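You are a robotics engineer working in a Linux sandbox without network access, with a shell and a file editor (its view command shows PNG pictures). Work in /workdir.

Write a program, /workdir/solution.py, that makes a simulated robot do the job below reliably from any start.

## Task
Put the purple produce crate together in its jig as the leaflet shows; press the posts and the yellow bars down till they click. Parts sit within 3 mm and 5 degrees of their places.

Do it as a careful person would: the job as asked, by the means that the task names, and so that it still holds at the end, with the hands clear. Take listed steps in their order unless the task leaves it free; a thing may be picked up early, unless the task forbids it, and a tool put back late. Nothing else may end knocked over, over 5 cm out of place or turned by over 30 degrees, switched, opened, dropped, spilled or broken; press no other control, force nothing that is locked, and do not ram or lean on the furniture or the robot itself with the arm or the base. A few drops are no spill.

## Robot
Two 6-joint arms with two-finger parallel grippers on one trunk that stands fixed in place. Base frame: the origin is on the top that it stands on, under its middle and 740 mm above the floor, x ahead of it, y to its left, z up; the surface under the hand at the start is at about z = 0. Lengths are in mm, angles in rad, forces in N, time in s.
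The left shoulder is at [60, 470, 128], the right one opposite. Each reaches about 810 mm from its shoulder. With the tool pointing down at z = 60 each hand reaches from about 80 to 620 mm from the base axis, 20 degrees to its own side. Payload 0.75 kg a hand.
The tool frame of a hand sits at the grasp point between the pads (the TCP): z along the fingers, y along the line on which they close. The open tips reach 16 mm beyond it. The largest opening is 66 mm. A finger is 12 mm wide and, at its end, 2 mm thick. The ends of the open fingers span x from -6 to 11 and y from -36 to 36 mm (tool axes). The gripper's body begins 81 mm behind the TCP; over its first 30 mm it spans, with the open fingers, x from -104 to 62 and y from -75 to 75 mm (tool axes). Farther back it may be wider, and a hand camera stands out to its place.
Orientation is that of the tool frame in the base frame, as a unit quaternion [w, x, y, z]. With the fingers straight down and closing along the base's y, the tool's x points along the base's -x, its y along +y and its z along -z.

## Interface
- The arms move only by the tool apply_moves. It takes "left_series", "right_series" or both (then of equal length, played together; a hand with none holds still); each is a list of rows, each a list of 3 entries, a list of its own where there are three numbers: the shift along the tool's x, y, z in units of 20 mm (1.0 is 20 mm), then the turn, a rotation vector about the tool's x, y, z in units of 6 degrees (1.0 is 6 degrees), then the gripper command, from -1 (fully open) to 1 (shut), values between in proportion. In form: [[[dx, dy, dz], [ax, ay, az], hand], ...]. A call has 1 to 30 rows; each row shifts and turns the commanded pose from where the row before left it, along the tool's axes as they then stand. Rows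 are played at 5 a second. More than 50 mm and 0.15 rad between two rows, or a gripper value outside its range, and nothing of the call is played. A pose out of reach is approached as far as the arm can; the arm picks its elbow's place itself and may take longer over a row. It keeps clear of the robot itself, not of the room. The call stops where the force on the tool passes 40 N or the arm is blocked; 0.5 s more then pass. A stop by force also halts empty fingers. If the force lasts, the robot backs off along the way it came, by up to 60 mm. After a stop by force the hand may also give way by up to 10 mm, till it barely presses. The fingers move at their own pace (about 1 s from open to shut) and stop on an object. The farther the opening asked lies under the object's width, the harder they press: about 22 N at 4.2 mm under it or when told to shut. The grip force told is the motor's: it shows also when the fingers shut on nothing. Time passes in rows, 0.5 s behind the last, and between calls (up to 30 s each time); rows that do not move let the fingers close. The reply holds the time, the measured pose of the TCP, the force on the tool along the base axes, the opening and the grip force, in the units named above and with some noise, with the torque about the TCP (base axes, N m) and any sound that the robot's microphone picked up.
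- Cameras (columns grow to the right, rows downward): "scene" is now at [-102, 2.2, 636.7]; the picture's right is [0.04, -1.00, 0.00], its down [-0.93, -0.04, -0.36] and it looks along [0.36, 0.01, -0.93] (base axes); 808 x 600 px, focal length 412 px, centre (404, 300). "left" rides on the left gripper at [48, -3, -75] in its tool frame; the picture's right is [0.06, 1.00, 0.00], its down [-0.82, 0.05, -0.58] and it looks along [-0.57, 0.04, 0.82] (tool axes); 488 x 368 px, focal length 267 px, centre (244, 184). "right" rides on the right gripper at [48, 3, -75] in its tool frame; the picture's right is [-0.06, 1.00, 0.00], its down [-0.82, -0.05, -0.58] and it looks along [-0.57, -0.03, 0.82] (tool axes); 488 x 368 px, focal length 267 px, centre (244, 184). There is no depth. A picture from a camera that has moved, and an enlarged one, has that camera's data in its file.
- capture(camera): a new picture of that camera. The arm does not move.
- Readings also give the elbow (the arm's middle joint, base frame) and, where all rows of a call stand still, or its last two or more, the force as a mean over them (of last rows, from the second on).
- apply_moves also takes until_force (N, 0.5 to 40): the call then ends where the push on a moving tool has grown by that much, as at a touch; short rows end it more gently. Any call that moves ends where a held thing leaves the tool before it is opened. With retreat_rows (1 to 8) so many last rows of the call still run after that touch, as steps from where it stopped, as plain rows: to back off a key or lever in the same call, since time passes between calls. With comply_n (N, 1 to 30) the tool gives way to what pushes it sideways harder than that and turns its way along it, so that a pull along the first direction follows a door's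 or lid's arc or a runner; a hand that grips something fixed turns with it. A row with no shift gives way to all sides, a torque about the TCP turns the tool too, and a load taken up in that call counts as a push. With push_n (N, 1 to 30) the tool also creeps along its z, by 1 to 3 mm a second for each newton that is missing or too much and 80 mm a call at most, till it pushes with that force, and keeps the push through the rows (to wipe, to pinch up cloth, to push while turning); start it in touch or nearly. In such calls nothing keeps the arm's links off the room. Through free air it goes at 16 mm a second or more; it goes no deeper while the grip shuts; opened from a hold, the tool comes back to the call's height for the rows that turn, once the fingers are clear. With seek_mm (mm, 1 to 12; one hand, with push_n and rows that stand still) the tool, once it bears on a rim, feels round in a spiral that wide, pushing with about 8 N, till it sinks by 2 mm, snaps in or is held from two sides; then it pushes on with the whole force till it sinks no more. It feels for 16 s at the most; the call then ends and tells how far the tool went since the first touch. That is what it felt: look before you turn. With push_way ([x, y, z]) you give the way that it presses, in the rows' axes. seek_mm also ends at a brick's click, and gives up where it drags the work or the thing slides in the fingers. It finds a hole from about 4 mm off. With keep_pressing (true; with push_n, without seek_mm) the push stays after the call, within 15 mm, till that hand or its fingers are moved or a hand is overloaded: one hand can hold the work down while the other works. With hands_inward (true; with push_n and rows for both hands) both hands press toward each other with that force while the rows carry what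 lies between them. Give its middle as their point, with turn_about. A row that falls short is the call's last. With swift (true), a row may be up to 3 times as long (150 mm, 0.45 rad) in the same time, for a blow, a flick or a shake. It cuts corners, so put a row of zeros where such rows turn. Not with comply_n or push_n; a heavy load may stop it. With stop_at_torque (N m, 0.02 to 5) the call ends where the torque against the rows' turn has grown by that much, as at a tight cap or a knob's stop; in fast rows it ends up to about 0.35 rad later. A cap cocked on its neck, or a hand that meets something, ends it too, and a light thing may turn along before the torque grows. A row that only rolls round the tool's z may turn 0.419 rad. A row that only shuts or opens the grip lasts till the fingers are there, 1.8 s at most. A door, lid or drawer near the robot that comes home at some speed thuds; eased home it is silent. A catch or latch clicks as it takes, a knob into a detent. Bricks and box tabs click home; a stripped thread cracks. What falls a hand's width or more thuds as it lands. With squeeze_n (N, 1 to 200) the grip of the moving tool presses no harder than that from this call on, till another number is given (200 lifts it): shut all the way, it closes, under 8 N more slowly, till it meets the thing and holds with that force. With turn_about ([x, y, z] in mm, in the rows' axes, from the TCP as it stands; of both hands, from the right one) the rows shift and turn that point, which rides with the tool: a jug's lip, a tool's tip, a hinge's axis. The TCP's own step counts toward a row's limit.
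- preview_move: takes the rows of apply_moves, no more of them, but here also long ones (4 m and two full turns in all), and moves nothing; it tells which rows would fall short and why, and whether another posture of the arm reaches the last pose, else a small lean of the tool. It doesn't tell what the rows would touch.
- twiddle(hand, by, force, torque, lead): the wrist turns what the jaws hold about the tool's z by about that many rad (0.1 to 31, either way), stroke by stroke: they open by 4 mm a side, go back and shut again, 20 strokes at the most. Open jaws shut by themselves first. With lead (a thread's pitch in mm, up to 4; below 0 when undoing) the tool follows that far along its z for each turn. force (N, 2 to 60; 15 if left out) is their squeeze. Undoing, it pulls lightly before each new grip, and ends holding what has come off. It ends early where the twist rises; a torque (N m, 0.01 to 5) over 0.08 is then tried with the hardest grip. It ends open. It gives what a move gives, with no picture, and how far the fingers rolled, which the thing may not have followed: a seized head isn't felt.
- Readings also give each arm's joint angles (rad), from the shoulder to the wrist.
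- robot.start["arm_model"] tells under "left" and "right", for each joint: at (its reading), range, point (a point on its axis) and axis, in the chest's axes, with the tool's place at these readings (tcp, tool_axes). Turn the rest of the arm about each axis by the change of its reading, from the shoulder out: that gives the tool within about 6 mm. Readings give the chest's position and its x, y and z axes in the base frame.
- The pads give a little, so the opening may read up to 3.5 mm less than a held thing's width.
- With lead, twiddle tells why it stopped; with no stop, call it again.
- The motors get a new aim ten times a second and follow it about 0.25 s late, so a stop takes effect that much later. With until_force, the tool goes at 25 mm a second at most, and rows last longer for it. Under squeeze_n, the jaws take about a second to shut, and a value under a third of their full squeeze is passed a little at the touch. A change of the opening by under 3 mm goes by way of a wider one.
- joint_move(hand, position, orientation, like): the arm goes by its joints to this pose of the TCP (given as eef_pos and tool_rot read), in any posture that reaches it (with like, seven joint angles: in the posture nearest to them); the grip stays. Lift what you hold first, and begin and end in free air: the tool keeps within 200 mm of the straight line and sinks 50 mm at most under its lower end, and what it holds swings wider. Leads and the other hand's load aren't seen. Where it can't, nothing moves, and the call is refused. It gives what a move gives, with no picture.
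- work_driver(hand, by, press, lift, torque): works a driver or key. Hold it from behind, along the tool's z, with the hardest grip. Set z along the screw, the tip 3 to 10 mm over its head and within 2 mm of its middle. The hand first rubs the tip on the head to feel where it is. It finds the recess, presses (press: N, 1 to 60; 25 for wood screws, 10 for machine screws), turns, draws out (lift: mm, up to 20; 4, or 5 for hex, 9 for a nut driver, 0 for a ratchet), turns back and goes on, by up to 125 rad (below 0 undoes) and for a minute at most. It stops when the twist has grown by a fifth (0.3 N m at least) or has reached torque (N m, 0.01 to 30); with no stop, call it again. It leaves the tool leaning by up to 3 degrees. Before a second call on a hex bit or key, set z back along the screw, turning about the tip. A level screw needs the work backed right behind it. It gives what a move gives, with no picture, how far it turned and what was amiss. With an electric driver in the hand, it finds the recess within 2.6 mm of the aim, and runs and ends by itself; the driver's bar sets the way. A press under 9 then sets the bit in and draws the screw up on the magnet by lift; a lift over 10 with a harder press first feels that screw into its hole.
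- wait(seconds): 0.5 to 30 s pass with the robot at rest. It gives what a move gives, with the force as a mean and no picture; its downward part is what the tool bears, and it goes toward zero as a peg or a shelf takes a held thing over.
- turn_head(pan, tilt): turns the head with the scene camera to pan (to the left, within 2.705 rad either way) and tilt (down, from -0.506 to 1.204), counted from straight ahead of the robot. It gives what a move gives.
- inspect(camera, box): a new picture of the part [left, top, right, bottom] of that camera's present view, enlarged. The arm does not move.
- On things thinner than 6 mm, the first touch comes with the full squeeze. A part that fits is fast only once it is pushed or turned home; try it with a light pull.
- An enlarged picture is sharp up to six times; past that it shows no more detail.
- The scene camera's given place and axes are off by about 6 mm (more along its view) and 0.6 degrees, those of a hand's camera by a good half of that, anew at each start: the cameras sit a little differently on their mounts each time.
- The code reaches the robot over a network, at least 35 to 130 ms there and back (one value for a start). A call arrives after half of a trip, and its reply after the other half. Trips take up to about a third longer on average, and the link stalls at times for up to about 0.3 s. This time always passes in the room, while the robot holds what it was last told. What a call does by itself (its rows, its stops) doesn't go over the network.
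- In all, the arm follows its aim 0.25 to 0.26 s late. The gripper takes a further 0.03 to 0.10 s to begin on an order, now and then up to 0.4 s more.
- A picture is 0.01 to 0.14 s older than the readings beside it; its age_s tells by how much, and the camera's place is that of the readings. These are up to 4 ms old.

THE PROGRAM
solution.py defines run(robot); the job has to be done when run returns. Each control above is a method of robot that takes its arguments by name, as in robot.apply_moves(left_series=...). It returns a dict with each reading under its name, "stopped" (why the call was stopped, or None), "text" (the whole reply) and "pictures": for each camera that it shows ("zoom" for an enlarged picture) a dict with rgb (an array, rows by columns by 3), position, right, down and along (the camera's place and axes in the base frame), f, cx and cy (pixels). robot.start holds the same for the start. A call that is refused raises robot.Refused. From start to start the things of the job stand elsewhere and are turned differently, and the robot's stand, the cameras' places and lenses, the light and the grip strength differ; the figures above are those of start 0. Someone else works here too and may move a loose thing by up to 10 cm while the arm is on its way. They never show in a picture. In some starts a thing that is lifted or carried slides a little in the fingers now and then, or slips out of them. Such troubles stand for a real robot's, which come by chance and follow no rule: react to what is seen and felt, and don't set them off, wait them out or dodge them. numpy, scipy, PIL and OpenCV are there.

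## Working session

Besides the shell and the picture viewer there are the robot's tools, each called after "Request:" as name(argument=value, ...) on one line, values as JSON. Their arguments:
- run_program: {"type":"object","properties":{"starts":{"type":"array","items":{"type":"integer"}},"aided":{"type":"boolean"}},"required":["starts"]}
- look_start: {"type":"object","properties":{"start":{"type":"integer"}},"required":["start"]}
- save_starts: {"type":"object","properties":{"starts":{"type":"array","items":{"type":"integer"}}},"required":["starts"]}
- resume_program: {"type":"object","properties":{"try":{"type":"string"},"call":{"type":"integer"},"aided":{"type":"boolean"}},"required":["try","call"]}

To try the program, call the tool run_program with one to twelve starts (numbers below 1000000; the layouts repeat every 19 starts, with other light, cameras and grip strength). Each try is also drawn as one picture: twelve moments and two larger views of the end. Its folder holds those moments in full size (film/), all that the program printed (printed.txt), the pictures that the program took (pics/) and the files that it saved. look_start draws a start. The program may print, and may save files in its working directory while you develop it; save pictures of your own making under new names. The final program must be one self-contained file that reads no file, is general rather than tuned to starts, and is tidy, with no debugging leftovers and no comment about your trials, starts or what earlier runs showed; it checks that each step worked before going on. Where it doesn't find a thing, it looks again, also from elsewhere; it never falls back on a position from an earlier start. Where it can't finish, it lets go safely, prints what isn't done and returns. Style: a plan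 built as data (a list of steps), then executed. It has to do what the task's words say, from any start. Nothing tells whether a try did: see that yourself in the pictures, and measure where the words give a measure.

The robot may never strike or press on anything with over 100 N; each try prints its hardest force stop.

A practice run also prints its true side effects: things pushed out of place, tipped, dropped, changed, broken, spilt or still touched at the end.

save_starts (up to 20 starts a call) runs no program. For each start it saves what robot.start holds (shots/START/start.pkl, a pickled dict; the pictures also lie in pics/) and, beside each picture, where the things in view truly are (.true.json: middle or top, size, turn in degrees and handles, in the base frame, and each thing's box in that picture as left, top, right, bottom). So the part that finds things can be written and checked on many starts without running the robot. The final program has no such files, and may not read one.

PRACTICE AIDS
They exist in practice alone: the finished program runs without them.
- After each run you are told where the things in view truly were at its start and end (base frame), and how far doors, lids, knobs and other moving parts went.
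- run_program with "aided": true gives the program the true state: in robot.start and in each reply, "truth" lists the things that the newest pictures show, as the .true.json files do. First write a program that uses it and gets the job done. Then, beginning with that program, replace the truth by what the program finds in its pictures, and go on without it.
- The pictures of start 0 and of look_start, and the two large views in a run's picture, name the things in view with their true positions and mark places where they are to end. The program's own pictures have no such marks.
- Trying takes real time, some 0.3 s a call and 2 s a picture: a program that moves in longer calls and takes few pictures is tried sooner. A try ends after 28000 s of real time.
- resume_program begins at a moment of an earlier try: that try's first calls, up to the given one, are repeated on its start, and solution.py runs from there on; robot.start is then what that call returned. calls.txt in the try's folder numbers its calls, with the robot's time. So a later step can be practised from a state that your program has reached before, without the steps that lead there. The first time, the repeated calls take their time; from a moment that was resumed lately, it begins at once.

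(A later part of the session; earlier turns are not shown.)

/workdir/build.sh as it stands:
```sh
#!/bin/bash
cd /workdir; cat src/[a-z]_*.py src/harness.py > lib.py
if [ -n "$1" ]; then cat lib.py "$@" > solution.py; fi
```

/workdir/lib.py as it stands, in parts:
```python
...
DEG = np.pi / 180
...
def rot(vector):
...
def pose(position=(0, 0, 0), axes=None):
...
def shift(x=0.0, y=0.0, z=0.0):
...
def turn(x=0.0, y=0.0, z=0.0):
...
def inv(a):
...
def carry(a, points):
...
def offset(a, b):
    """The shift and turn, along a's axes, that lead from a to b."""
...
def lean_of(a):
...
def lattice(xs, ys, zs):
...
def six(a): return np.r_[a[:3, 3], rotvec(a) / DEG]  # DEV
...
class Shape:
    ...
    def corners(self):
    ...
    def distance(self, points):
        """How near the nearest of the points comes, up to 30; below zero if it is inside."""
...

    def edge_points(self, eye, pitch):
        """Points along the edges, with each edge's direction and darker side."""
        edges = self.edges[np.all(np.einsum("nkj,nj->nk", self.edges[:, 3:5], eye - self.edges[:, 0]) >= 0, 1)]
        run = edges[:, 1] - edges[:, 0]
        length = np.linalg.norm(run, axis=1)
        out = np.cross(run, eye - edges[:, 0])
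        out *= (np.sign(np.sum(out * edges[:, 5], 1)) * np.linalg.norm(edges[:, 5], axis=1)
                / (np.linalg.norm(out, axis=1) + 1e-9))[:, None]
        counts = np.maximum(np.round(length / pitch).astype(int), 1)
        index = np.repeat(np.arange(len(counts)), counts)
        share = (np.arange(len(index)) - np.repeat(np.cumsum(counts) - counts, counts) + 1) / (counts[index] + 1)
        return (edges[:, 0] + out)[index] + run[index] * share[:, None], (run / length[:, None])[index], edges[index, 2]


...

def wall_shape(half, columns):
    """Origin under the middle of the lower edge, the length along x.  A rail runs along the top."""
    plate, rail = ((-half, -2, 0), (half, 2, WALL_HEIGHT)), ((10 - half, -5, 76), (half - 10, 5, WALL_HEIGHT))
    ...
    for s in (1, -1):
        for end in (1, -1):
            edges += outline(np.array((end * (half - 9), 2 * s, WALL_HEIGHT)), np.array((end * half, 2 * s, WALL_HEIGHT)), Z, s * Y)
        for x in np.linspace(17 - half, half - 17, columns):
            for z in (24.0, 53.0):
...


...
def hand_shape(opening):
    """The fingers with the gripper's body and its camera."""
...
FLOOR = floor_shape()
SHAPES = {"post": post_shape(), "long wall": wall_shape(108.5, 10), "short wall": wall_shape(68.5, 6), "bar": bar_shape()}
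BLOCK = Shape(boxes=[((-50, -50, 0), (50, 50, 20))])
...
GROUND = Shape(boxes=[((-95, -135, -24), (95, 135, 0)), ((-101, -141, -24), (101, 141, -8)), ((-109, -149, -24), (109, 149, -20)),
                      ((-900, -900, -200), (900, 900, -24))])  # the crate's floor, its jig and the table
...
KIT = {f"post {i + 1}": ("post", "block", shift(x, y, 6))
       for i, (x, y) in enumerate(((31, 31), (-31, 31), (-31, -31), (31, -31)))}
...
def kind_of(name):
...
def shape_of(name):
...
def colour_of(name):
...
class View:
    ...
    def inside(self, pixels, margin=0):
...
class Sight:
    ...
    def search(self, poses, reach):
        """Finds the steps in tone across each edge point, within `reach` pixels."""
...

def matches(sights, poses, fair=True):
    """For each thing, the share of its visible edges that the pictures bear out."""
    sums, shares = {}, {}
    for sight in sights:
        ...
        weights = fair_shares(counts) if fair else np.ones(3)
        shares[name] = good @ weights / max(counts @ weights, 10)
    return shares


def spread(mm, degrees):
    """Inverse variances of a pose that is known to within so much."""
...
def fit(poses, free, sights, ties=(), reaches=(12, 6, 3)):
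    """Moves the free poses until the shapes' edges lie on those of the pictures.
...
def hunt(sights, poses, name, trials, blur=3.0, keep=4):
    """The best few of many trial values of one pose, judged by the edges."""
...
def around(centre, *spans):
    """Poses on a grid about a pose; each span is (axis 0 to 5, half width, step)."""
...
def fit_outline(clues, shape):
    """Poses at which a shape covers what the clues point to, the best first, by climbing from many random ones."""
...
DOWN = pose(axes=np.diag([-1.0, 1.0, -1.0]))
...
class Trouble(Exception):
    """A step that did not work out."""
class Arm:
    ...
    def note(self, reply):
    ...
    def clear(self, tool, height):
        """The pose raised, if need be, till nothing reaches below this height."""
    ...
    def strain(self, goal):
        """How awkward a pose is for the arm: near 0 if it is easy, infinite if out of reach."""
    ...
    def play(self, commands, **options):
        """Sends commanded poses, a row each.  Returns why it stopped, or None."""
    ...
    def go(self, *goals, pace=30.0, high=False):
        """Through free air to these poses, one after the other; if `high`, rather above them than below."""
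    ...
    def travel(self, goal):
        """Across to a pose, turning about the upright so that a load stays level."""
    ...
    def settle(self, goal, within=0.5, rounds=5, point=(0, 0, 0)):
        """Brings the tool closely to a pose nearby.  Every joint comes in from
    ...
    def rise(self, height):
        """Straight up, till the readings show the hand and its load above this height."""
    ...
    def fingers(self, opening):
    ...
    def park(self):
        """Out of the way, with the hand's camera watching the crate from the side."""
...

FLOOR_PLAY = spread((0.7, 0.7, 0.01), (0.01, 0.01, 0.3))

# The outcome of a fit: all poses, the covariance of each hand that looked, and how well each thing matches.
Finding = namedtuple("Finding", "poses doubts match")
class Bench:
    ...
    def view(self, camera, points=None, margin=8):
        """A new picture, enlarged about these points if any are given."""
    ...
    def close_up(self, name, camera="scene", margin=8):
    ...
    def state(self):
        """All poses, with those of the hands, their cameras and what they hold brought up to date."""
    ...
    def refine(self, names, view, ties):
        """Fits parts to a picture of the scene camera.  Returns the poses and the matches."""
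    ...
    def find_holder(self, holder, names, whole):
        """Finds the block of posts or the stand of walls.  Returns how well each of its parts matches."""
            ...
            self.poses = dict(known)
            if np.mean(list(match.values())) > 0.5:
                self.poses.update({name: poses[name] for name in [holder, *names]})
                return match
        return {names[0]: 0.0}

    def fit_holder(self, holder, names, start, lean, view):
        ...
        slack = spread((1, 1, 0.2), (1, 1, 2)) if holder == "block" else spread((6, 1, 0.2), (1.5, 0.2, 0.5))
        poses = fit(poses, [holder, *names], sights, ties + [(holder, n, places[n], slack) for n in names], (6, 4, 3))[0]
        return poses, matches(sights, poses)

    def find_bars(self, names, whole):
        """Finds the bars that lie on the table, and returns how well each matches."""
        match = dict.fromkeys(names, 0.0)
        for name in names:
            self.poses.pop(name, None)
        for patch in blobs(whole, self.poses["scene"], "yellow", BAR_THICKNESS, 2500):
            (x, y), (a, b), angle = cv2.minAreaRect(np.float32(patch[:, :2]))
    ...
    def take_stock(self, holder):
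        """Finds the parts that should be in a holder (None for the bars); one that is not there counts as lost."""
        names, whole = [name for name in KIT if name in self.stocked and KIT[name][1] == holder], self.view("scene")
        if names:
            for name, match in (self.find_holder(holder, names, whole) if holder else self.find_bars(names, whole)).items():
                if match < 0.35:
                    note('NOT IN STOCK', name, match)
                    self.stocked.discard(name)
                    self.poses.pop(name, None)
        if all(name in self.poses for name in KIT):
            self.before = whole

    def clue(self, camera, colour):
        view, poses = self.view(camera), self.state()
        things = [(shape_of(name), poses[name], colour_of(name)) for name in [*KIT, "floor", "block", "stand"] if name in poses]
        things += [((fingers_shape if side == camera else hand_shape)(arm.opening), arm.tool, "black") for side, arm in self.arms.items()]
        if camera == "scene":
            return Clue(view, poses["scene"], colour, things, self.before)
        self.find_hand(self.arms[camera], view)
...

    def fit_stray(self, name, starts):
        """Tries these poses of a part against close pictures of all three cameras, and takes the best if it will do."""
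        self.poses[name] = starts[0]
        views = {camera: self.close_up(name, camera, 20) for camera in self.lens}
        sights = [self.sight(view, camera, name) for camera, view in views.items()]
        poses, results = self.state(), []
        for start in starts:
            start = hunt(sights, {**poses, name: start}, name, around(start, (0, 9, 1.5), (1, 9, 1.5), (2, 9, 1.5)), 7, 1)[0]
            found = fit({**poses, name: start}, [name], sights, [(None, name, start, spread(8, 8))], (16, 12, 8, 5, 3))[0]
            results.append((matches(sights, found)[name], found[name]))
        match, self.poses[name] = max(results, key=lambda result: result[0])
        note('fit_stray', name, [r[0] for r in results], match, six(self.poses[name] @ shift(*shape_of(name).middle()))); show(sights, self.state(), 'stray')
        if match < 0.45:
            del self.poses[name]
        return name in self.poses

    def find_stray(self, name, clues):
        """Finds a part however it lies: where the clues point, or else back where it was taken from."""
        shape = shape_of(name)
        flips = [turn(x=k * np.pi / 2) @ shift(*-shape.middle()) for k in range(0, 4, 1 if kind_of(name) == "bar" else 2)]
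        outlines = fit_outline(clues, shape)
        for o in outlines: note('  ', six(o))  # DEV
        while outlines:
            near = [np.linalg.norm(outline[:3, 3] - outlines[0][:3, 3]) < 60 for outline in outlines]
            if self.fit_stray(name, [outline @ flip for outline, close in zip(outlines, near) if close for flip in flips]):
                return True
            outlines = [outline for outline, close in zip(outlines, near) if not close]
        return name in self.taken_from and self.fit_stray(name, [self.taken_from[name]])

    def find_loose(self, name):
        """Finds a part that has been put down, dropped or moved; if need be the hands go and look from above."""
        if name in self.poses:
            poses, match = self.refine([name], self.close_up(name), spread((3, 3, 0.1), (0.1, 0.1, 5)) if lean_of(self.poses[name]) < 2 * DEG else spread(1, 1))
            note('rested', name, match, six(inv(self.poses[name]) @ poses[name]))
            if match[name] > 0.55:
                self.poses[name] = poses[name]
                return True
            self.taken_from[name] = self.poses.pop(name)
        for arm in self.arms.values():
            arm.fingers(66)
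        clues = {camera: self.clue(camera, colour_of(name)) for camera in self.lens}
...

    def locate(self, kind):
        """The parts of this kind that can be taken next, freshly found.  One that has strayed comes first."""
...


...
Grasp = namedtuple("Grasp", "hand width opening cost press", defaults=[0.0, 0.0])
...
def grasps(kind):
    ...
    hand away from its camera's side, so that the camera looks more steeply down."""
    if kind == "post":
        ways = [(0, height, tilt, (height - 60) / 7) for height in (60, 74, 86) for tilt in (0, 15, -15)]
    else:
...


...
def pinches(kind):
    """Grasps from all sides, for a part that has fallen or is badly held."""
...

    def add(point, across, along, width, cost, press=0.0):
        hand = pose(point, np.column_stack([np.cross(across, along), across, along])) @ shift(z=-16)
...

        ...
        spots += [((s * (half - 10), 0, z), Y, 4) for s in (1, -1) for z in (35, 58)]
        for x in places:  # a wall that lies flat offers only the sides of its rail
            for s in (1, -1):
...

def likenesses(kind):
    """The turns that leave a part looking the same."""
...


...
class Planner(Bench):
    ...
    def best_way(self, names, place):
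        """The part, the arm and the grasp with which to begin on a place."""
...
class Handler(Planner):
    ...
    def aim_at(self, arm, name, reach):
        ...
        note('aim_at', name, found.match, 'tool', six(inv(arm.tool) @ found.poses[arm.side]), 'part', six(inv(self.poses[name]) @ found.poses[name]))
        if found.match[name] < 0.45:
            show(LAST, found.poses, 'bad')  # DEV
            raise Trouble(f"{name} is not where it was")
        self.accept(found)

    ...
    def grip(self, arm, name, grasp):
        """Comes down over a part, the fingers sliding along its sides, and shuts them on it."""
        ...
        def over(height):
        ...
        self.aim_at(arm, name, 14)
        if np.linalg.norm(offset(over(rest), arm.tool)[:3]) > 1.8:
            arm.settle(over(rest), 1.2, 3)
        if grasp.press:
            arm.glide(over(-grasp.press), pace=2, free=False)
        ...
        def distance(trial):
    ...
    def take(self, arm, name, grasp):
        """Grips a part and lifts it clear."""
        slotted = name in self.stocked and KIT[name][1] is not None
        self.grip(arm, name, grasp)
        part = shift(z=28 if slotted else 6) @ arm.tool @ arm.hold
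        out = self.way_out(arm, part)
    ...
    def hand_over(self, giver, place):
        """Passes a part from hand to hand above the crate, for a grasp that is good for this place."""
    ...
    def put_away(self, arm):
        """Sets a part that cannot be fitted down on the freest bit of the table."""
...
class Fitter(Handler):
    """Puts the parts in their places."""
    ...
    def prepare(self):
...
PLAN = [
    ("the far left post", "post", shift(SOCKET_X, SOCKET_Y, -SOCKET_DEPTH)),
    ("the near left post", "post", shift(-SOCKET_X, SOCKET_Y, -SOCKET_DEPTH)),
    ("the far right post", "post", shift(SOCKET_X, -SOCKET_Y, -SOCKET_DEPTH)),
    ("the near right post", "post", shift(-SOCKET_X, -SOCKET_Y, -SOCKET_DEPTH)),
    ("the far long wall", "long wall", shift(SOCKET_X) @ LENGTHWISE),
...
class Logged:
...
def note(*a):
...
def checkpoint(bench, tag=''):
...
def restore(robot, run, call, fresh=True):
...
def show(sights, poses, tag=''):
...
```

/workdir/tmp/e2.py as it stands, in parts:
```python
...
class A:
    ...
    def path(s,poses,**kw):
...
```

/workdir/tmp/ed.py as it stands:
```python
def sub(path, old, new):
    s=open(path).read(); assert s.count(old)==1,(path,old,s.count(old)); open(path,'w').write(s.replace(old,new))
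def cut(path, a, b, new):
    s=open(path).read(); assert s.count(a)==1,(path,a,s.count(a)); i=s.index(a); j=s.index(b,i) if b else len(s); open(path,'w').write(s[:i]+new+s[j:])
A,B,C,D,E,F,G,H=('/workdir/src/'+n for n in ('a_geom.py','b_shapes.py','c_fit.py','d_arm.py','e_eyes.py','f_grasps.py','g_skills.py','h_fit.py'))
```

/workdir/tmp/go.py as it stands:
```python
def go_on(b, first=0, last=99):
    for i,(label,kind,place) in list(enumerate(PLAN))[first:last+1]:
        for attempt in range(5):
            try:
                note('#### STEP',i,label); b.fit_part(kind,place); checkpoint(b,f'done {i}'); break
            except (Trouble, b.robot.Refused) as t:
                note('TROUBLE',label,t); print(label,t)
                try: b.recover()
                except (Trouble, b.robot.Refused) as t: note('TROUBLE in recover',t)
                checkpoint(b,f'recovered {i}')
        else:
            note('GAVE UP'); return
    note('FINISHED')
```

View /workdir/tmp/a.png

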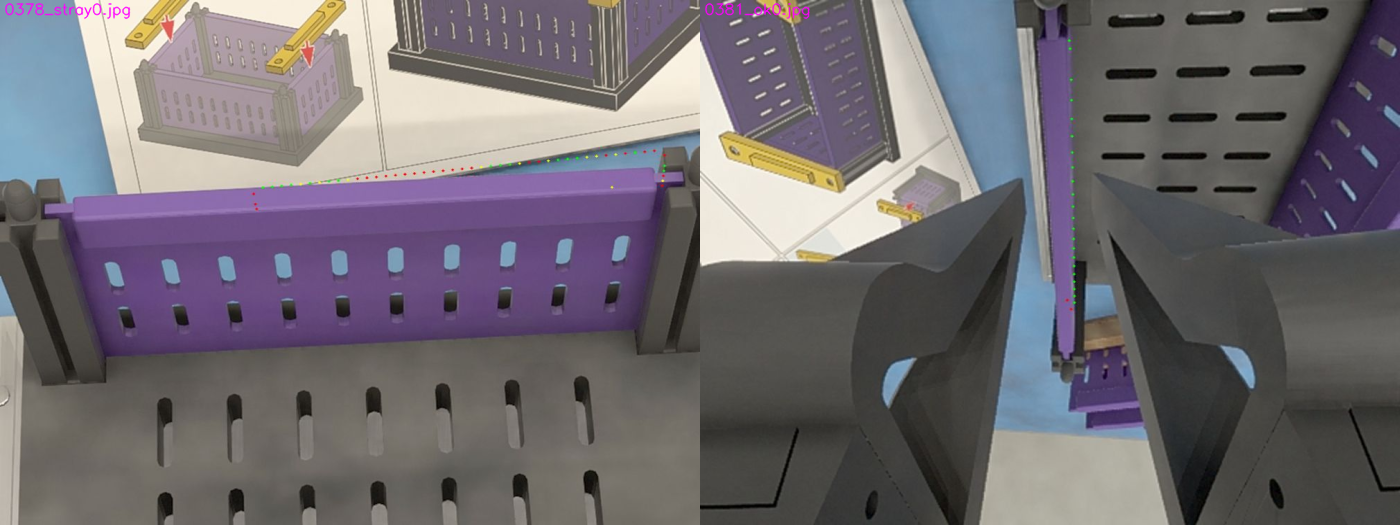

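```bash
cd /workdir; cp -r src tmp/src_v4; cat > tmp/e1.py <<'EOF'
import sys; sys.path.insert(0,'/workdir/tmp')
from ed import *
sub(B,'''    def edge_points(self, eye, pitch):''','''    def holds(self, points):
        """Which of the points are inside."""
        return np.all((points[:, None] > self.boxes[:, 0]) & (points[:, None] < self.boxes[:, 1]), 2).any(1)

    def edge_points(self, eye, pitch):''')
sub(C,'''def matches(sights, poses, fair=True):
    """For each thing, the share of its visible edges that the pictures bear out."""''','''def matches(sights, poses, fair=True, least=10):
    """For each thing, the share of its visible edges (of `least` points at least) that the pictures bear out."""''')
sub(C,'max(counts @ weights, 10)','max(counts @ weights, least)')
sub(E,'''            if np.mean(list(match.values())) > 0.5:
                self.poses.update({name: poses[name] for name in [holder, *names]})
                return match
        return {names[0]: 0.0}
''','''            if np.mean(list(match.values())) > 0.5 and not any(self.overlaps(name, poses[name], self.placed) for name in names):
                self.poses.update({name: poses[name] for name in [holder, *names]})
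                return match
        return dict.fromkeys(names, 0.0)
''')
sub(E,'''        poses = fit(poses, [holder, *names], sights, ties + [(holder, n, places[n], slack) for n in names], (6, 4, 3))[0]
        return poses, matches(sights, poses)
''','''        poses = fit(poses, [holder, *names], sights, ties + [(holder, n, places[n], slack) for n in names], (6, 4, 3))[0]
        for name, sight in zip(names, sights):
            if holder == "stand" and sight.match(poses) < 0.7:  # a wall may have slid or tipped over in its slot
                trials = around(poses[holder] @ KIT[name][2] @ shift(z=11), (0, 24, 1.5), (1, 7.5, 1.5), (3, 9 * DEG, 1.5 * DEG))
                fits = [fit({**poses, name: t}, [name], [sight], [(None, name, t, slack)], (6, 4, 3))[0]
                        for t in hunt([sight], poses, name, trials @ shift(z=-11), 4, 2)]
                poses = max([poses, *fits], key=sight.match)
        return poses, matches(sights, poses)
''')
cut(E,'''        names, whole = [name for name in KIT if name in self.stocked and KIT[name][1] == holder]''','''    def clue(self''','''        names, whole = [name for name in KIT if name in self.stocked and KIT[name][1] == holder], self.view("scene")
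        if names:
            match = self.find_holder(holder, names, whole) if holder else self.find_bars(names, whole)
            self.stocked -= {name for name in names if match[name] < 0.4}
            if not self.stocked.issuperset(names): note('NOT IN STOCK', match)  # DEV
        if self.stocked.issuperset(names) and all(name in self.poses for name in KIT):
            self.before = whole

    def overlaps(self, name, place, others):
        """Whether a good share of a part at this pose would be inside the ground or inside these other parts."""
        low, high = shape_of(name).corners()[[0, -1]]
        core = carry(place, lattice(np.linspace(low[0], high[0], 9)[1:-1], (-1.5, 1.5), np.linspace(low[2], high[2], 9)[1:-1]))
        solids = [(GROUND, self.poses["floor"])] + [(shape_of(other), self.poses[other]) for other in others if other != name]
        return np.any([shape.holds(carry(inv(at), core)) for shape, at in solids], 0).mean() > 0.2

''')
cut(E,'''    def fit_stray(self''','''    def locate(self''','''    def fit_stray(self, name, starts):
        """Tries these poses of a part against close pictures of all three cameras.  Returns the best match and its pose."""
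        self.poses[name] = starts[0]
        views = {camera: self.close_up(name, camera, 20) for camera in self.lens}
        sights = [self.sight(view, camera, name) for camera, view in views.items()]
        poses, middle, results = self.state(), shift(*shape_of(name).middle()), []
        del self.poses[name]
        for start in starts:
            for first, reach, step in ((0, 9, 1.5), (3, 14 * DEG, 2 * DEG), (0, 6, 1.5)):
                trials = around(start @ middle, *[(first + axis, reach, step) for axis in range(3)]) @ inv(middle)
                start = hunt(sights, {**poses, name: start}, name, trials, 7, 1)[0]
                found = fit({**poses, name: start}, [name], sights, [(None, name, start, spread(8, 8))], (16, 12, 8, 5, 3))[0]
                possible = not self.overlaps(name, found[name], self.poses.keys() & KIT.keys())
                results.append((possible * matches(sights, found, least=40)[name], found[name]))
        best = max(results, key=lambda result: result[0])
        note('fit_stray', name, [r[0] for r in results], best[0], six(best[1] @ middle)); show(sights, {**poses, name: best[1]}, 'stray')
        return best

    def find_stray(self, name, clues):
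        """Finds a part however it lies: where the clues point, or else back where it was taken from."""
        shape, best = shape_of(name), (0.0, None)
        flips = [turn(x=k * np.pi / 2) @ shift(*-shape.middle()) for k in range(0, 4, 1 if kind_of(name) == "bar" else 2)]
        starts = [outline @ flip for outline in fit_outline(clues, shape) for flip in flips]
        for o in starts[::len(flips)]: note('  ', six(o @ shift(*shape.middle())))  # DEV
        starts += [self.taken_from[name]] if name in self.taken_from else []
        while starts and best[0] < SURE:
            near = [np.linalg.norm(carry(start, shape.middle()) - carry(starts[0], shape.middle())) < 60 for start in starts]
            best = max(best, self.fit_stray(name, [start for start, close in zip(starts, near) if close]), key=lambda result: result[0])
            starts = [start for start, close in zip(starts, near) if not close]
        return best

    def find_loose(self, name):
        """Finds a part that has been put down, dropped or moved; if need be the hands go and look from above."""
        if name in self.poses:
            known = spread((3, 3, 0.1), (0.1, 0.1, 5)) if lean_of(self.poses[name]) < 2 * DEG else spread(1, 1)
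            poses, match = self.refine([name], self.close_up(name), known)
            note('rested', name, match, six(inv(self.poses[name]) @ poses[name]))
            if match[name] > 0.55:
                self.poses[name] = poses[name]
                return True
            self.taken_from[name] = self.poses.pop(name)
        for arm in self.arms.values():
            arm.fingers(66)
        clues = [self.clue(camera, colour_of(name)) for camera in self.lens]
        best = self.find_stray(name, clues)
        for x, y, yaw in ((200, 60, 90), (60, 260, 45), (260, 330, 90)):
            for arm in self.arms.values():
                if best[0] < SURE:
                    arm.travel(shift(x, y * arm.sign, 250) @ turn(z=-arm.sign * yaw * DEG) @ DOWN @ turn(y=15 * DEG))
                    best = max(best, self.find_stray(name, [*clues, self.clue(arm.side, colour_of(name))]), key=lambda result: result[0])
                    arm.park()
        if best[0] > 0.45:
            self.poses[name] = best[1]
        return name in self.poses

''')
sub(E,'''FLOOR_PLAY = spread((0.7, 0.7, 0.01), (0.01, 0.01, 0.3))
''','''FLOOR_PLAY = spread((0.7, 0.7, 0.01), (0.01, 0.01, 0.3))
SURE = 0.6  # a match at which the search for a stray part ends
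''')
sub(G,'''        slotted = name in self.stocked and KIT[name][1] is not None
        self.grip(arm, name, grasp)
''','''        slotted = kind_of(name) != "bar" and lean_of(self.poses[name]) < 12 * DEG
        self.grip(arm, name, grasp)
''')
sub(G,'''        if found.match[name] < 0.45:
            show(LAST, found.poses, 'bad')  # DEV
            raise Trouble(f"{name} is not where it was")''','''        if found.match[name] < (0.33 if kind_of(name) == "post" else 0.45):
            show(LAST, found.poses, 'bad')  # DEV
            raise Trouble(f"{name} is not where it was")''')
EOF
python3 tmp/e1.py; ./build.sh; cat tmp/t11.py; grep -h 'aim_at post' runs/01[4-8]*/log.txt runs/022*/log.txt | python3 -c "
import sys,re
v=[]
for l in sys.stdin:
    n=re.search(r'aim_at (post \d)',l).group(1); v.append(float(re.search(\"'\"+n+\"': ([\d.]+)\",l).group(1)))
import numpy as np; print(len(v),np.percentile(v,[0,1,5,25,50]))"
```

```text
import sys,time; sys.path[:0]=['/workdir','/workdir/src']
import lib
from lib import *; from dev import *
if len(sys.argv)>3: lib.note=lambda *a:None
for s in range(int(sys.argv[1]),int(sys.argv[2])):
    r=Fake(s); b=Bench(r); t=time.time()
    ok=[b.find_floor(),b.take_stock('block'),b.take_stock('stand'),b.take_stock(None)]; ok=[ok[0],len(b.stocked)]
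    f=[x for x in r.truth if x['name']=='crate floor'][0]; W=shift(*f['centre'][:2],24)@inv(b.poses['floor'])
    err=[]
    for n in KIT:
        if n in b.poses:
            c=carry(W@b.poses[n],(0,0,{'post':61,'bar':10}.get(kind_of(n),47)))
            err.append(min(np.linalg.norm(c-x['centre']) for x in r.truth if kind_of(n).split()[0] in x['name']))
    print(s,ok,np.round(err,1),round(time.time()-t),flush=True)
364 [0.39   0.4626 0.6615 0.74   0.78  ]<string>:5: SyntaxWarning: invalid escape sequence '\d'
```

```bash
cd /workdir; cat > tmp/e2.py <<'EOF'
import sys; sys.path.insert(0,'/workdir/tmp')
from ed import *
cut(F,'''    def add(point, across''','''    if kind == "post":
        spots =''','''    def pinch(point, across, along, width, cost, room=14, press=0.0):
        hand = pose(point, np.column_stack([np.cross(across, along), across, along])) @ shift(z=-16)
        lever = np.linalg.norm(np.cross(point - shape.middle(), across))
        return Grasp(hand, width, width + room, cost + (lever / 45) ** 2, press)

''')
cut(F,'''        for x in places:  # a wall''','''def likenesses''','''        for s in (1, -1):  # a wall that lies flat offers only the sides of its rail and the webs between its vents
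            found += [pinch((x, 2, 85), s * Z, -Y, 18, 8, press=2.5) for x in places]
            found += [pinch(((a + b) / 2, -1.5, z), s * X, -Y, b - a - 5.5, 3, 2.6, 3.5)
                      for a, b in zip(vents(half), vents(half)[1:]) for z in (24, 53)]
    for point, across, width in spots:
        for angle in range(0, 360, 15):
            along = rot(across * angle * DEG) @ X
            for depth in (8, 3):
                grasp = pinch(point + depth * along, across, along, width, (depth < 8) + 2 * (width < 10))
                if hand_shape(width + 1.5).distance(carry(inv(grasp.hand), skin)) > -0.3:
                    found.append(grasp)
    return found


''')
sub(B,'''def wall_shape(half, columns):''','''def vents(half):
    """Where the columns of vents are in a wall of this half length."""
    return np.linspace(17 - half, half - 17, round(half / 11))


def wall_shape(half):''')
sub(B,'for x in np.linspace(17 - half, half - 17, columns):','for x in vents(half):')
sub(B,'wall_shape(108.5, 10), "short wall": wall_shape(68.5, 6)','wall_shape(108.5), "short wall": wall_shape(68.5)')
sub(G,'''        if np.linalg.norm(offset(over(rest), arm.tool)[:3]) > 1.8:
            arm.settle(over(rest), 1.2, 3)
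''','''        within = min((grasp.opening - grasp.width) / 5, 1.2)
        if np.linalg.norm(offset(over(rest), arm.tool)[:3]) > 1.5 * within:
            arm.settle(over(rest), within, 3)
''')
EOF
python3 tmp/e2.py; cat > tmp/x2.py <<'EOF'
def run(robot):
    b=restore(robot,'022_start0',436)
    b.before=None
    try: go_on(b,7,7)
    except Exception: note('CRASH',traceback.format_exc())
EOF
./build.sh tmp/go.py tmp/x2.py; python3 -c "
import lib; print(lib.vents(108.5),lib.vents(68.5), len(lib.pinches('short wall')))"; (python3 tmp/t11.py 0 10 q > tmp/o1.txt 2>&1 &  python3 tmp/t11.py 10 19 q > tmp/o2.txt 2>&1; wait); cat tmp/o1.txt tmp/o2.txt
```

```text
[-91.5  -71.17 -50.83 -30.5  -10.17  10.17  30.5   50.83  71.17  91.5 ] [-51.5 -30.9 -10.3  10.3  30.9  51.5] 406
0 [True, 10] [1.  1.7 0.8 1.5 0.4 0.6 0.9 2.5 0.7 0.6] 6
1 [True, 10] [3.6 3.6 3.3 3.4 0.2 0.8 1.  0.6 3.5 3.1] 6
2 [True, 10] [1.2 1.3 1.5 1.1 0.5 0.5 7.6 1.1 1.5 0.6] 6
3 [True, 10] [0.6 0.2 0.6 0.2 1.  1.4 1.8 1.  0.5 1.7] 7
4 [True, 10] [0.6 0.7 0.8 0.8 0.8 0.7 1.2 1.3 0.6 0.1] 6
5 [True, 10] [1.2 1.2 1.5 1.4 2.3 3.7 2.  2.1 0.9 1. ] 6
6 [True, 10] [1.  1.3 1.4 1.3 0.6 0.9 0.5 0.4 0.7 0.4] 6
7 [True, 10] [1.7 1.2 1.3 1.6 0.3 0.4 0.4 0.6 0.7 1.4] 5
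8 [True, 10] [0.4 0.5 0.5 0.1 0.5 0.8 0.7 0.5 0.6 1.1] 7
9 [True, 10] [1.2 1.1 1.7 1.7 2.4 1.  0.9 0.6 0.9 0.9] 6
10 [True, 10] [0.3 1.1 1.1 1.2 1.1 0.5 1.1 1.5 0.4 0.8] 5
11 [True, 10] [0.1 0.5 0.7 0.7 1.4 1.6 2.2 2.6 0.5 0.6] 5
12 [True, 10] [2.4 1.9 1.6 2.1 0.9 1.1 0.8 1.4 1.1 0.8] 6
13 [True, 10] [0.7 0.7 0.6 1.3 1.7 2.  1.5 0.9 0.5 0.2] 6
14 [True, 10] [1.4 0.9 0.8 0.4 1.5 4.  2.2 1.4 1.6 0.6] 6
15 [True, 10] [0.9 1.  0.6 0.3 0.8 0.1 0.4 2.2 1.  0.5] 6
16 [True, 10] [1.4 1.  1.3 1.5 1.3 2.8 1.1 1.1 0.4 1.5] 6
17 [True, 10] [0.3 0.4 0.9 0.8 0.6 1.6 1.8 0.4 0.6 1.1] 6
18 [True, 10] [2.  2.  1.9 1.7 1.8 2.  2.2 1.9 0.5 0.8] 6
```

Request:
resume_program(try="022_start0", call=436)

```text
start 0: the program ran to its end; ended at 959 s after 68 calls; force stops 1, the hardest at 40 N; side effects: none; picture: runs/023_start0/film.png
truly, at the start (base frame, mm): long crate wall middle [215.0, 388.0, 55.0], turned 13.0 degrees; long crate wall middle [224.0, 345.0, 55.0], turned 13.0 degrees; short crate wall middle [234.0, 302.0, 55.0], turned 13.0 degrees; short crate wall middle [243.0, 259.0, 55.0], turned 13.0 degrees; corner post middle [258.0, -189.0, 67.0], turned -76.0 degrees; corner post middle [319.0, -175.0, 67.0], turned -76.0 degrees; corner post middle [273.0, -250.0, 67.0], turned -76.0 degrees; corner post middle [333.0, -235.0, 67.0], turned -76.0 degrees; stacking bar middle [22.0, -153.0, 10.0], turned -15.0 degrees; stacking bar middle [122.0, -308.0, 10.0], turned 13.0 degrees; leaflet middle [507.0, 56.0, 133.0], turned -86.0 degrees; wall stand middle [229.0, 326.0, 15.0], turned -77.0 degrees; post block middle [296.0, -212.0, 10.0], turned -76.0 degrees; crate floor middle [199.0, 0.0, 14.0], turned -90.0 degrees
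truly, at the end (base frame, mm): long crate wall middle [124.0, 0.0, 71.0], turned -90.0 degrees; long crate wall middle [275.0, -1.0, 71.0], turned -90.0 degrees; short crate wall middle [199.0, -116.0, 71.0], turned -180.0 degrees; short crate wall middle [200.0, 114.0, 71.0], turned 0.0 degrees; corner post middle [124.0, 114.0, 71.0], turned 179.0 degrees; corner post middle [274.0, 114.0, 71.0], turned 89.0 degrees; corner post middle [124.0, -116.0, 71.0], turned -90.0 degrees; corner post middle [274.0, -116.0, 71.0], turned -89.0 degrees; stacking bar middle [22.0, -153.0, 10.0], turned -15.0 degrees; stacking bar middle [122.0, -308.0, 10.0], turned 13.0 degrees; wall stand middle [234.0, 345.0, 15.0], turned -77.0 degrees; post block middle [295.0, -213.0, 10.0], turned -76.0 degrees
```

```bash
cd /workdir; cat runs/023_start0/log.txt | grep -v -E '   (go|anchor)|find_hand|outline|\]    \[' | sed -E 's/ +/ /g' | cut -c1-170 | head -42
```

```text
[439 822s] #### STEP 7 the right short wall
[447 824s] fit_stray short wall 2 [0.39, 0.38, 0.38, 0.64, 0.64, 0.64, 0.27, 0.32, 0.33, 0.64, 0.64, 0.64, 0.29, 0.39, 0.39, 0.64, 0.64, 0.64, 0.76, 0.76, 0.76, 0.33, 0.4
[447 824s] best_way short wall 2 left 11.15 [ 2.07 0. 17.73 -0. -165. -0. ] 4
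[450 865s] aim_at short wall 2 {'short wall 2': 0.85} tool [-0.02 -0.06 -0.02 0. -0.01 -0.06] part [0.01 0.02 0. 0.07 0.02 0.21]
[451 867s] glide [-1.2 0.35 -1.06] [-0.09 -0.17 0.15] [ 1 1 -1 -1 -1 1] [ 4.55 -3.1 -20.28 -2.13 -4.69 5.09] [-0.8 6.7 -1.2]
[452 869s] glide [-0.12 -0.59 -1.04] [ 0.17 -0.14 0.13] [ 1 1 -1 -1 -1 1] [ 6.47 -3.59 -18.67 -0.92 -9.7 5.89] [-2.1 6.6 -0.6]
[453 869s] aim_at short wall 2 {'short wall 2': 0.91} tool [ 0.03 0.22 -0.23 -0.01 -0. 0.01] part [ 0.01 -0.08 0.1 0. 0.02 -0.03]
[454 871s] settle [0. 2.06 0.17] [ 0.01 -0.09 0.31] [ 1 1 1 1 -1 -1] [ 4.09 -9.33 7.78 2.29 -11.3 -3.96] [-0.1 -0.8 2.9]
[455 873s] settle [0.36 0.4 0.3 ] [-0.08 0.09 0.02] [ 1 1 1 1 -1 -1] [ 4.77 -8.73 4.54 3.76 -6.24 -6.64] [-0.1 -0.3 3.1]
[456 874s] clasp short wall 2 2.8 miss [ 0.03 -0.15 0.5 0.02 0.03 0.25]
[456 874s] way_out [0. 0. 0. 0. 0. 0.]
[457 877s] == checkpoint taken
[457 877s] fetch left short wall 2 inf inf
[457 877s] passing 9.49 [ 0. 0. 69.97 0. -16. 0. ] at [193.81 36.69 317.15 57.1 98.84 -39.58]
[461 886s] measure short wall 2 [0.78, 0.78, 0.78, 0.84] hold [ 1.23 -0.09 -0.07 -0.07 0.57 0.12] tool [ 0.86 0.24 -0.06 -0.03 0.03 0.1 ]
[467 897s] measure short wall 2 [0.74, 0.74, 0.74, 0.88] hold [ 0.4 0.05 0.45 0.09 0.02 -0.12] tool [0.19 0.34 0.24 0.01 0. 0. ]
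[468 900s] glide [ 0.27 1.17 -0.92] [0.14 0.03 0.1 ] [ 1 0 0 1 -1 -1] [ 7.13 -3.63 -13.14 14.56 -1.31 -9.23] [-4.1 -3.6 0.2]
[471 900s] measure short wall 2 [0.74, 0.74, 0.74, 0.85] hold [ 0.22 0.1 0.27 -0.1 0.07 -0.1 ] tool [ 0.11 0.34 0.12 -0.01 0.01 -0.01]
[472 906s] glide [-0.31 -0.93 0.13] [ 0.37 0.12 -0.1 ] [ 1 1 -1 1 -1 0] [ 4.71 -6.59 -14.08 13.51 -4.46 -5.87] [-4. -4.1 -0.4]
[473 907s] clasp short wall 2 9.1 miss [-0.34 0.89 0.34 -0.09 0.17 -0.37]
[475 911s] glide [3.78 1.5 1.01] [-0.12 0.31 0.05] [ 1 -1 1 -1 1 1] [ 7.87 -15.76 -10.1 -4.88 2.3 2.92] [ 1.4 -4.1 1.4]
[476 917s] fetch right short wall 2 0.08 inf
[480 922s] measure short wall 2 [0.85, 0.88, 0.85, 0.83] hold [-1.06 -0.39 -0.77 -0.22 0.4 -0.06] tool [ 0.72 -1.67 -1.16 -0.22 0.17 -0.2 ]
[480 922s] == checkpoint in hand
[484 924s] measure short wall 2 [0.84, 0.83, 0.84, 0.84] hold [-0.03 -0.25 -0.18 -0.11 0.14 -0.14] tool [ 0.22 0.05 -0.49 -0.01 -0.11 0.01]
[485 928s] settle [1.18 1.47 0.54] [-0.27 0.11 -0.07] [ 1 1 1 1 -1 1] [ 3.36 -4.2 -6.49 -2.39 1.63 6.47] [ 1.3 -0.4 0.9]
[486 930s] settle [0.75 0.75 0.22] [-0.15 -0.01 0.03] [ 1 1 1 1 -1 1] [ 2.16 -3.5 -7.49 -1.51 2.43 4.03] [ 0.2 -0.6 1.7]
[487 932s] settle [ 0.12 -0.63 0.54] [ 0.07 -0.12 -0.11] [ 1 1 1 1 -1 1] [ 1.79 -2.64 -9.95 1.31 1.97 5.24] [ 1. -0.4 2.4]
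[490 932s] measure short wall 2 [0.84, 0.85, 0.84, 0.85] hold [-0.06 -0.12 -0.17 -0.12 -0.01 0.3 ] tool [ 0.33 0.4 0.22 0.06 -0.02 0.02]
[491 936s] glide [ 0.53 1.15 -2.12] [ 0.29 0.09 -0.12] [ 0 0 1 0 -1 1] [ -1.54 -8.23 5.96 1.24 -12.88 5.52] [ 0.9 -0.4 2.7]
[491 936s] dipped (7, 14, 2) [-1.25 0.66 1.89 -0.31 0.09 0.03] [ 0.9 -0.4 2.7]
[492 937s] glide [ 1.33 0.35 -0.42] [0.3 0.48 0.08] [ 0 -1 1 -1 -1 1] [ -2.08 -23.59 -0.81 -12.44 -8.96 4.87] [1.3 7. 1.8]
[492 937s] dipped (8, 12, -2) [-2.11 -0.07 0. -0.27 0.48 -0.16] [1.3 7. 1.8]
[493 939s] glide [ 0.9 -0.43 0.02] [ 0.12 0.23 -0.17] [ 1 -1 1 -1 -1 1] [ 2.43 -18.72 -7.96 -10.27 -1.64 8.84] [2.3 6.1 1.5]
[493 939s] dipped (14, 2, -1.5) [-1.2 -0.67 -0.29 -0.17 0.23 0.13] [2.3 6.1 1.5]
[494 941s] glide [-0.76 -0.06 -0.09] [0.22 0.19 0.06] [ 1 1 1 -1 -1 1] [ 5.84 -6.04 -2.62 -9.92 -4.32 8.87] [0.7 0.4 2.1]
[494 941s] dipped (30, 0, 0) [ 0.42 -0.36 0.29 -0.19 0.19 -0.11] [0.7 0.4 2.1]
[497 941s] measure short wall 2 [0.87, 0.88, 0.87, 0.82] hold [-0.03 -0.1 0.07 -0.07 0.09 0.07] tool [ 0.07 -0.03 -0.09 0.04 -0.11 -0.03]
[498 946s] glide [-0.45 0.71 -2.74] [-0.04 0.02 -0.21] [ 0 1 1 -1 -1 1] [ 4.76 -1.14 -0.22 -8.5 -7.03 11.47] [-0.7 0.1 10.7]
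[498 946s] wall down [-0.38 0.67 0.75 -0.02 0.02 0.22] [-0.7 0.1 10.7]
[500 950s] glide [ 0. -1.47 1.79] [0.63 0.01 0.06] [ 0 -1 -1 1 1 -1] [ 4.86 -23.25 -15.34 0.87 -4.2 -8.27] [ 0.5 0.2 -3.9]
[504 959s] inspect short wall 2 {'short wall 2': 0.87, 'floor': 0.89} [-0.17 -0.57 -0.02 -0.27 -0.18 0.09]
```

View /workdir/runs/023_start0/film.png

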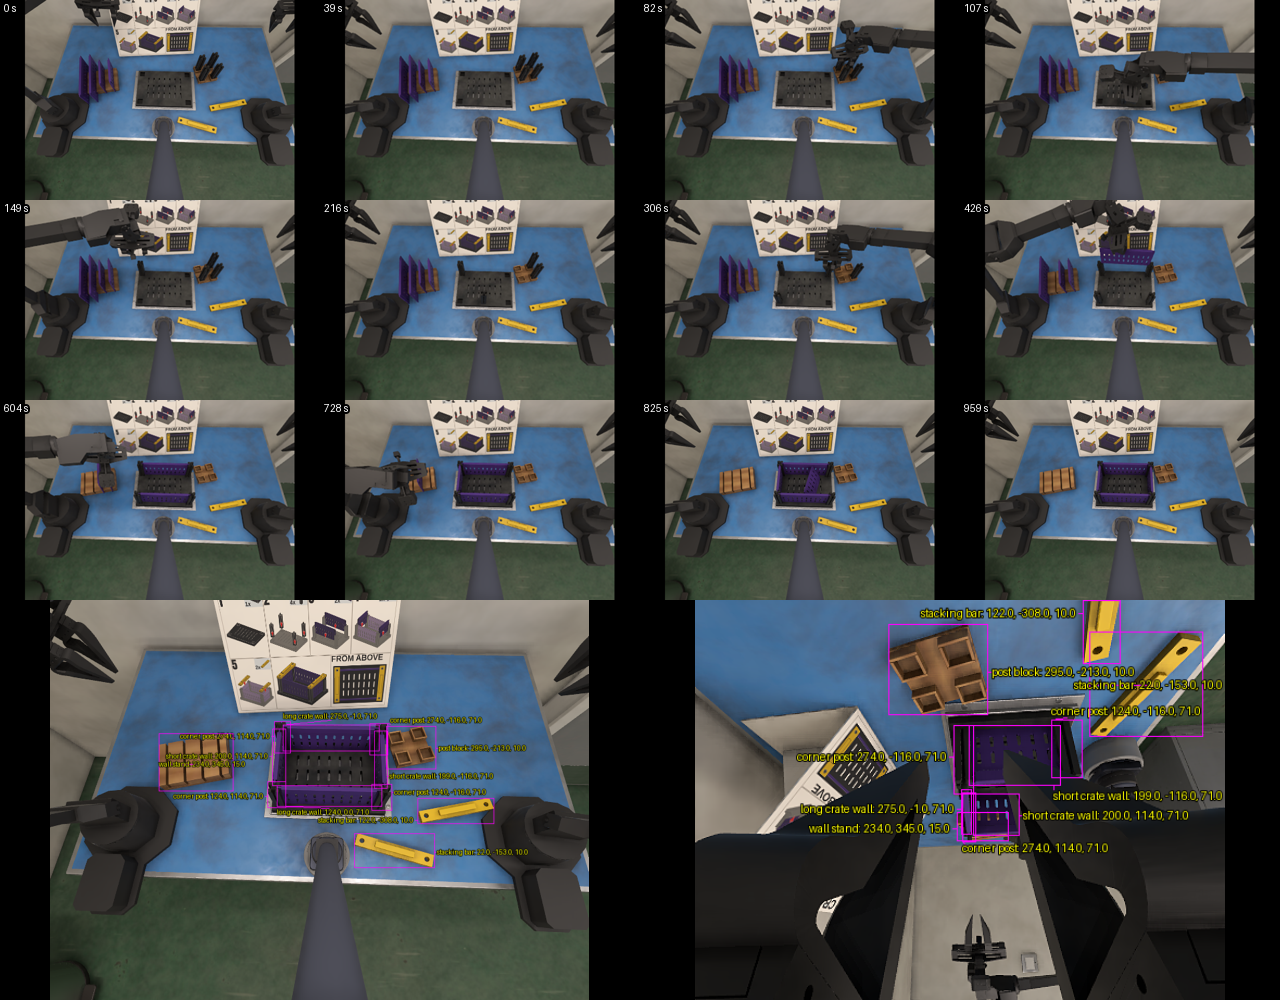

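```bash
cd /workdir; cat > tmp/x3.py <<'EOF'
def lay(b, kind, x, y, z, yaw, roll=35):
    name, arm, grasp = b.best_way(b.locate(kind), [p for _,k,p in PLAN if k==kind][0])
    b.take(arm, name, grasp)
    part = shift(x, y, z + 8) @ turn(z=yaw*DEG) @ turn(x=roll*DEG)
    part = min([part, part @ turn(z=np.pi)], key=lambda p: arm.strain(p @ inv(arm.hold)))
    arm.travel(arm.clear(part @ inv(arm.hold), 170)); arm.go(part @ inv(arm.hold), pace=15)
    arm.load = None; arm.fingers(66); arm.go(arm.tool @ shift(z=-70), pace=10); arm.rise(180); arm.park(); b.poses.pop(name)
def run(robot):
    b=Fitter(Logged(robot))
    try:
        b.prepare(); lay(b, 'long wall', 215, 20, 24, 80); checkpoint(b,'flat')
        place=PLAN[4][2]
        name, arm, grasp = b.best_way(b.locate('long wall'), place)
        b.take(arm, name, grasp); checkpoint(b,'taken')
        b.hand_over(arm, place); checkpoint(b,'passed')
        b.put_away(arm.other)
    except Exception: note('CRASH',traceback.format_exc())
EOF
./build.sh tmp/go.py tmp/x3.py
```

```text
(no output)
```

Request:
run_program(starts=[0])

```text
start 0: the program ran to its end; ended at 160 s after 72 calls; force stops 0; side effects: kd wall is still touched; picture: runs/024_start0/film.png
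truly, at the start (base frame, mm): long crate wall middle [215.0, 388.0, 55.0], turned 13.0 degrees; long crate wall middle [224.0, 345.0, 55.0], turned 13.0 degrees; short crate wall middle [234.0, 302.0, 55.0], turned 13.0 degrees; short crate wall middle [243.0, 259.0, 55.0], turned 13.0 degrees; corner post middle [258.0, -189.0, 67.0], turned -76.0 degrees; corner post middle [319.0, -175.0, 67.0], turned -76.0 degrees; corner post middle [273.0, -250.0, 67.0], turned -76.0 degrees; corner post middle [333.0, -235.0, 67.0], turned -76.0 degrees; stacking bar middle [22.0, -153.0, 10.0], turned -15.0 degrees; stacking bar middle [122.0, -308.0, 10.0], turned 13.0 degrees; leaflet middle [507.0, 56.0, 133.0], turned -86.0 degrees; wall stand middle [229.0, 326.0, 15.0], turned -77.0 degrees; post block middle [296.0, -212.0, 10.0], turned -76.0 degrees; crate floor middle [199.0, 0.0, 14.0], turned -90.0 degrees
truly, at the end (base frame, mm): long crate wall middle [215.0, 388.0, 55.0], turned 13.0 degrees; long crate wall middle [244.0, 10.0, 28.0], turned -97.0 degrees; short crate wall middle [234.0, 302.0, 55.0], turned 13.0 degrees; short crate wall middle [243.0, 259.0, 55.0], turned 13.0 degrees; corner post middle [258.0, -189.0, 67.0], turned -76.0 degrees; corner post middle [319.0, -175.0, 67.0], turned -76.0 degrees; corner post middle [273.0, -250.0, 67.0], turned -76.0 degrees; corner post middle [333.0, -235.0, 67.0], turned -76.0 degrees; stacking bar middle [22.0, -153.0, 10.0], turned -15.0 degrees; stacking bar middle [122.0, -308.0, 10.0], turned 13.0 degrees; crate floor middle [199.0, 0.0, 14.0], turned -90.0 degrees; leaflet middle [507.0, 56.0, 133.0], turned -86.0 degrees; wall stand middle [229.0, 326.0, 15.0], turned -77.0 degrees; post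 block middle [296.0, -212.0, 10.0], turned -76.0 degrees
```

```bash
cd /workdir; sed -n '/checkpoint flat/,$p' runs/024_start0/log.txt | grep -v -E '   (go|anchor)|find_hand|outline|\]    \[' | sed -E 's/ +/ /g; s/(fit_stray [a-z ]*[0-9]) \[[^]]*\]/\1/' | cut -c1-170 | head -42
```

```text
[53 103s] == checkpoint flat
[61 104s] fit_stray long wall 1 0.76 [240.47 18.07 27.64 70.48 62.56 65.08]
[61 104s] best_way long wall 1 left 8.81 [ 61. -1.5 53. -69.28 -69.28 -69.28] 14.83
[64 147s] aim_at long wall 1 {'long wall 1': 0.91} tool [ 1.02 -0.09 0.52 -0.07 -0.09 0.06] part [-0. 0.16 0.26 0.35 -0.14 0.02]
[65 148s] glide [ 2.23 -0.79 0.72] [-0.27 0.2 0.23] [ 0 1 0 1 -1 -1] [ -1.7 -9.08 -12.6 1.74 -6.23 -7.77] [-2.4 3.9 0.3]
[66 150s] glide [-0.26 -0.47 0.47] [-0.09 -0.01 0.35] [-1 1 1 0 -1 0] [ -7.95 -10.16 1.25 2.91 -4.13 -2.84] [-0.3 -1.4 2.4]
[67 150s] aim_at long wall 1 {'long wall 1': 0.95} tool [ 0.34 -0.18 -0.1 0.01 -0.03 0.01] part [ 0.05 -0.03 0.1 0.15 -0.04 -0.01]
[68 152s] settle [1. 0.55 0.97] [ 0.03 -0.17 0.14] [ 1 1 1 1 -1 1] [ 3.12 -5.29 -9.17 4.61 4.36 1.61] [ 2.4 -1.3 1.6]
[69 155s] settle [ 0.85 -0.6 0.62] [0.14 0.05 0. ] [ 1 1 1 1 -1 1] [ 2.67 -6.66 -7.68 1.16 4.82 1.81] [ 0.7 -0.2 1.7]
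[70 157s] settle [ 1.2 0.14 -0.21] [ 0.14 -0.07 0.01] [ 1 1 1 1 -1 1] [ 1.52 -2.43 -12.57 2.05 7.28 0.29] [ 0.6 -0.5 2.5]
[71 159s] glide [ 0.97 -1.17 -7.3 ] [ 0.38 -0.17 -0.07] [ 0 1 1 0 -1 0] [-1.68 9.59 -5.3 0.38 -6.44 -2.71] [-1.5 2.6 11.2]
[72 160s] clasp long wall 1 0.2 miss [ 0.56 -1.22 -3.79 0.38 -0.17 -0.07]
[72 160s] CRASH Traceback (most recent call last):
 File "solution.py", line 2084, in run
 b.take(arm, name, grasp); checkpoint(b,'taken')
 ~~~~~~^^^^^^^^^^^^^^^^^^
 File "solution.py", line 1693, in take
 self.grip(arm, name, grasp)
 ~~~~~~~~~^^^^^^^^^^^^^^^^^^
 File "solution.py", line 1666, in grip
 self.clasp(arm, name, grasp, self.poses[name])
 ~~~~~~~~~~^^^^^^^^^^^^^^^^^^^^^^^^^^^^^^^^^^^^
 File "solution.py", line 1638, in clasp
 raise Trouble(f"the {arm.side} fingers missed {name}")
<run_path>.Trouble: the left fingers missed long wall 1
```

```bash
cd /workdir; cat > tmp/x4.py <<'EOF'
def run(robot):
    b=restore(robot,'024_start0',53); b.before=None
    def clasp(arm, name, grasp, part):
        at = lambda: six(inv(part @ grasp.hand) @ arm.tool)
        note('probe', arm.opening, at())
        base = arm.command
        for wide in (17.4, 19.5):
            arm.play([base @ shift(z=-10)]); arm.fingers(wide+8); arm.fingers(wide)
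            for y in (-3,-1.5,0,1.5,3):
                arm.play([base @ shift(y=y, z=z) for z in (-12,-12,-9,-6,-3,0,1)]); note('probe', y, arm.opening, at(), arm.force)
                arm.play([base @ shift(y=y, z=-12)])
                if y == 0: b.view(arm.side, carry(arm.tool, [(0,-30,20),(0,30,20)]))
        raise Trouble('end')
    b.clasp = clasp
    try:
        name, arm, grasp = b.best_way(b.locate('long wall'), PLAN[4][2])
        b.take(arm, name, grasp)
    except Exception: note('CRASH',traceback.format_exc()[-60:])
EOF
./build.sh tmp/go.py tmp/x4.py
```

```text
(no output)
```

Request:
resume_program(try="024_start0", call=53)

```text
start 0: the program ran to its end; ended at 194 s after 49 calls; force stops 0; side effects: kd wall is still touched; picture: runs/025_start0/film.png
truly, at the start (base frame, mm): long crate wall middle [215.0, 388.0, 55.0], turned 13.0 degrees; long crate wall middle [224.0, 345.0, 55.0], turned 13.0 degrees; short crate wall middle [234.0, 302.0, 55.0], turned 13.0 degrees; short crate wall middle [243.0, 259.0, 55.0], turned 13.0 degrees; corner post middle [258.0, -189.0, 67.0], turned -76.0 degrees; corner post middle [319.0, -175.0, 67.0], turned -76.0 degrees; corner post middle [273.0, -250.0, 67.0], turned -76.0 degrees; corner post middle [333.0, -235.0, 67.0], turned -76.0 degrees; stacking bar middle [22.0, -153.0, 10.0], turned -15.0 degrees; stacking bar middle [122.0, -308.0, 10.0], turned 13.0 degrees; leaflet middle [507.0, 56.0, 133.0], turned -86.0 degrees; wall stand middle [229.0, 326.0, 15.0], turned -77.0 degrees; post block middle [296.0, -212.0, 10.0], turned -76.0 degrees; crate floor middle [199.0, 0.0, 14.0], turned -90.0 degrees
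truly, at the end (base frame, mm): long crate wall middle [215.0, 388.0, 55.0], turned 13.0 degrees; long crate wall middle [233.0, 32.0, 28.0], turned -97.0 degrees; short crate wall middle [234.0, 302.0, 55.0], turned 13.0 degrees; short crate wall middle [243.0, 259.0, 55.0], turned 13.0 degrees; corner post middle [258.0, -189.0, 67.0], turned -76.0 degrees; corner post middle [319.0, -175.0, 67.0], turned -76.0 degrees; corner post middle [273.0, -250.0, 67.0], turned -76.0 degrees; corner post middle [333.0, -235.0, 67.0], turned -76.0 degrees; stacking bar middle [22.0, -153.0, 10.0], turned -15.0 degrees; stacking bar middle [122.0, -308.0, 10.0], turned 13.0 degrees; crate floor middle [199.0, 0.0, 14.0], turned -90.0 degrees; wall stand middle [229.0, 326.0, 15.0], turned -77.0 degrees; leaflet middle [507.0, 56.0, 133.0], turned -86.0 degrees; post block middle [296.0, -212.0, 10.0], turned -76.0 degrees
```

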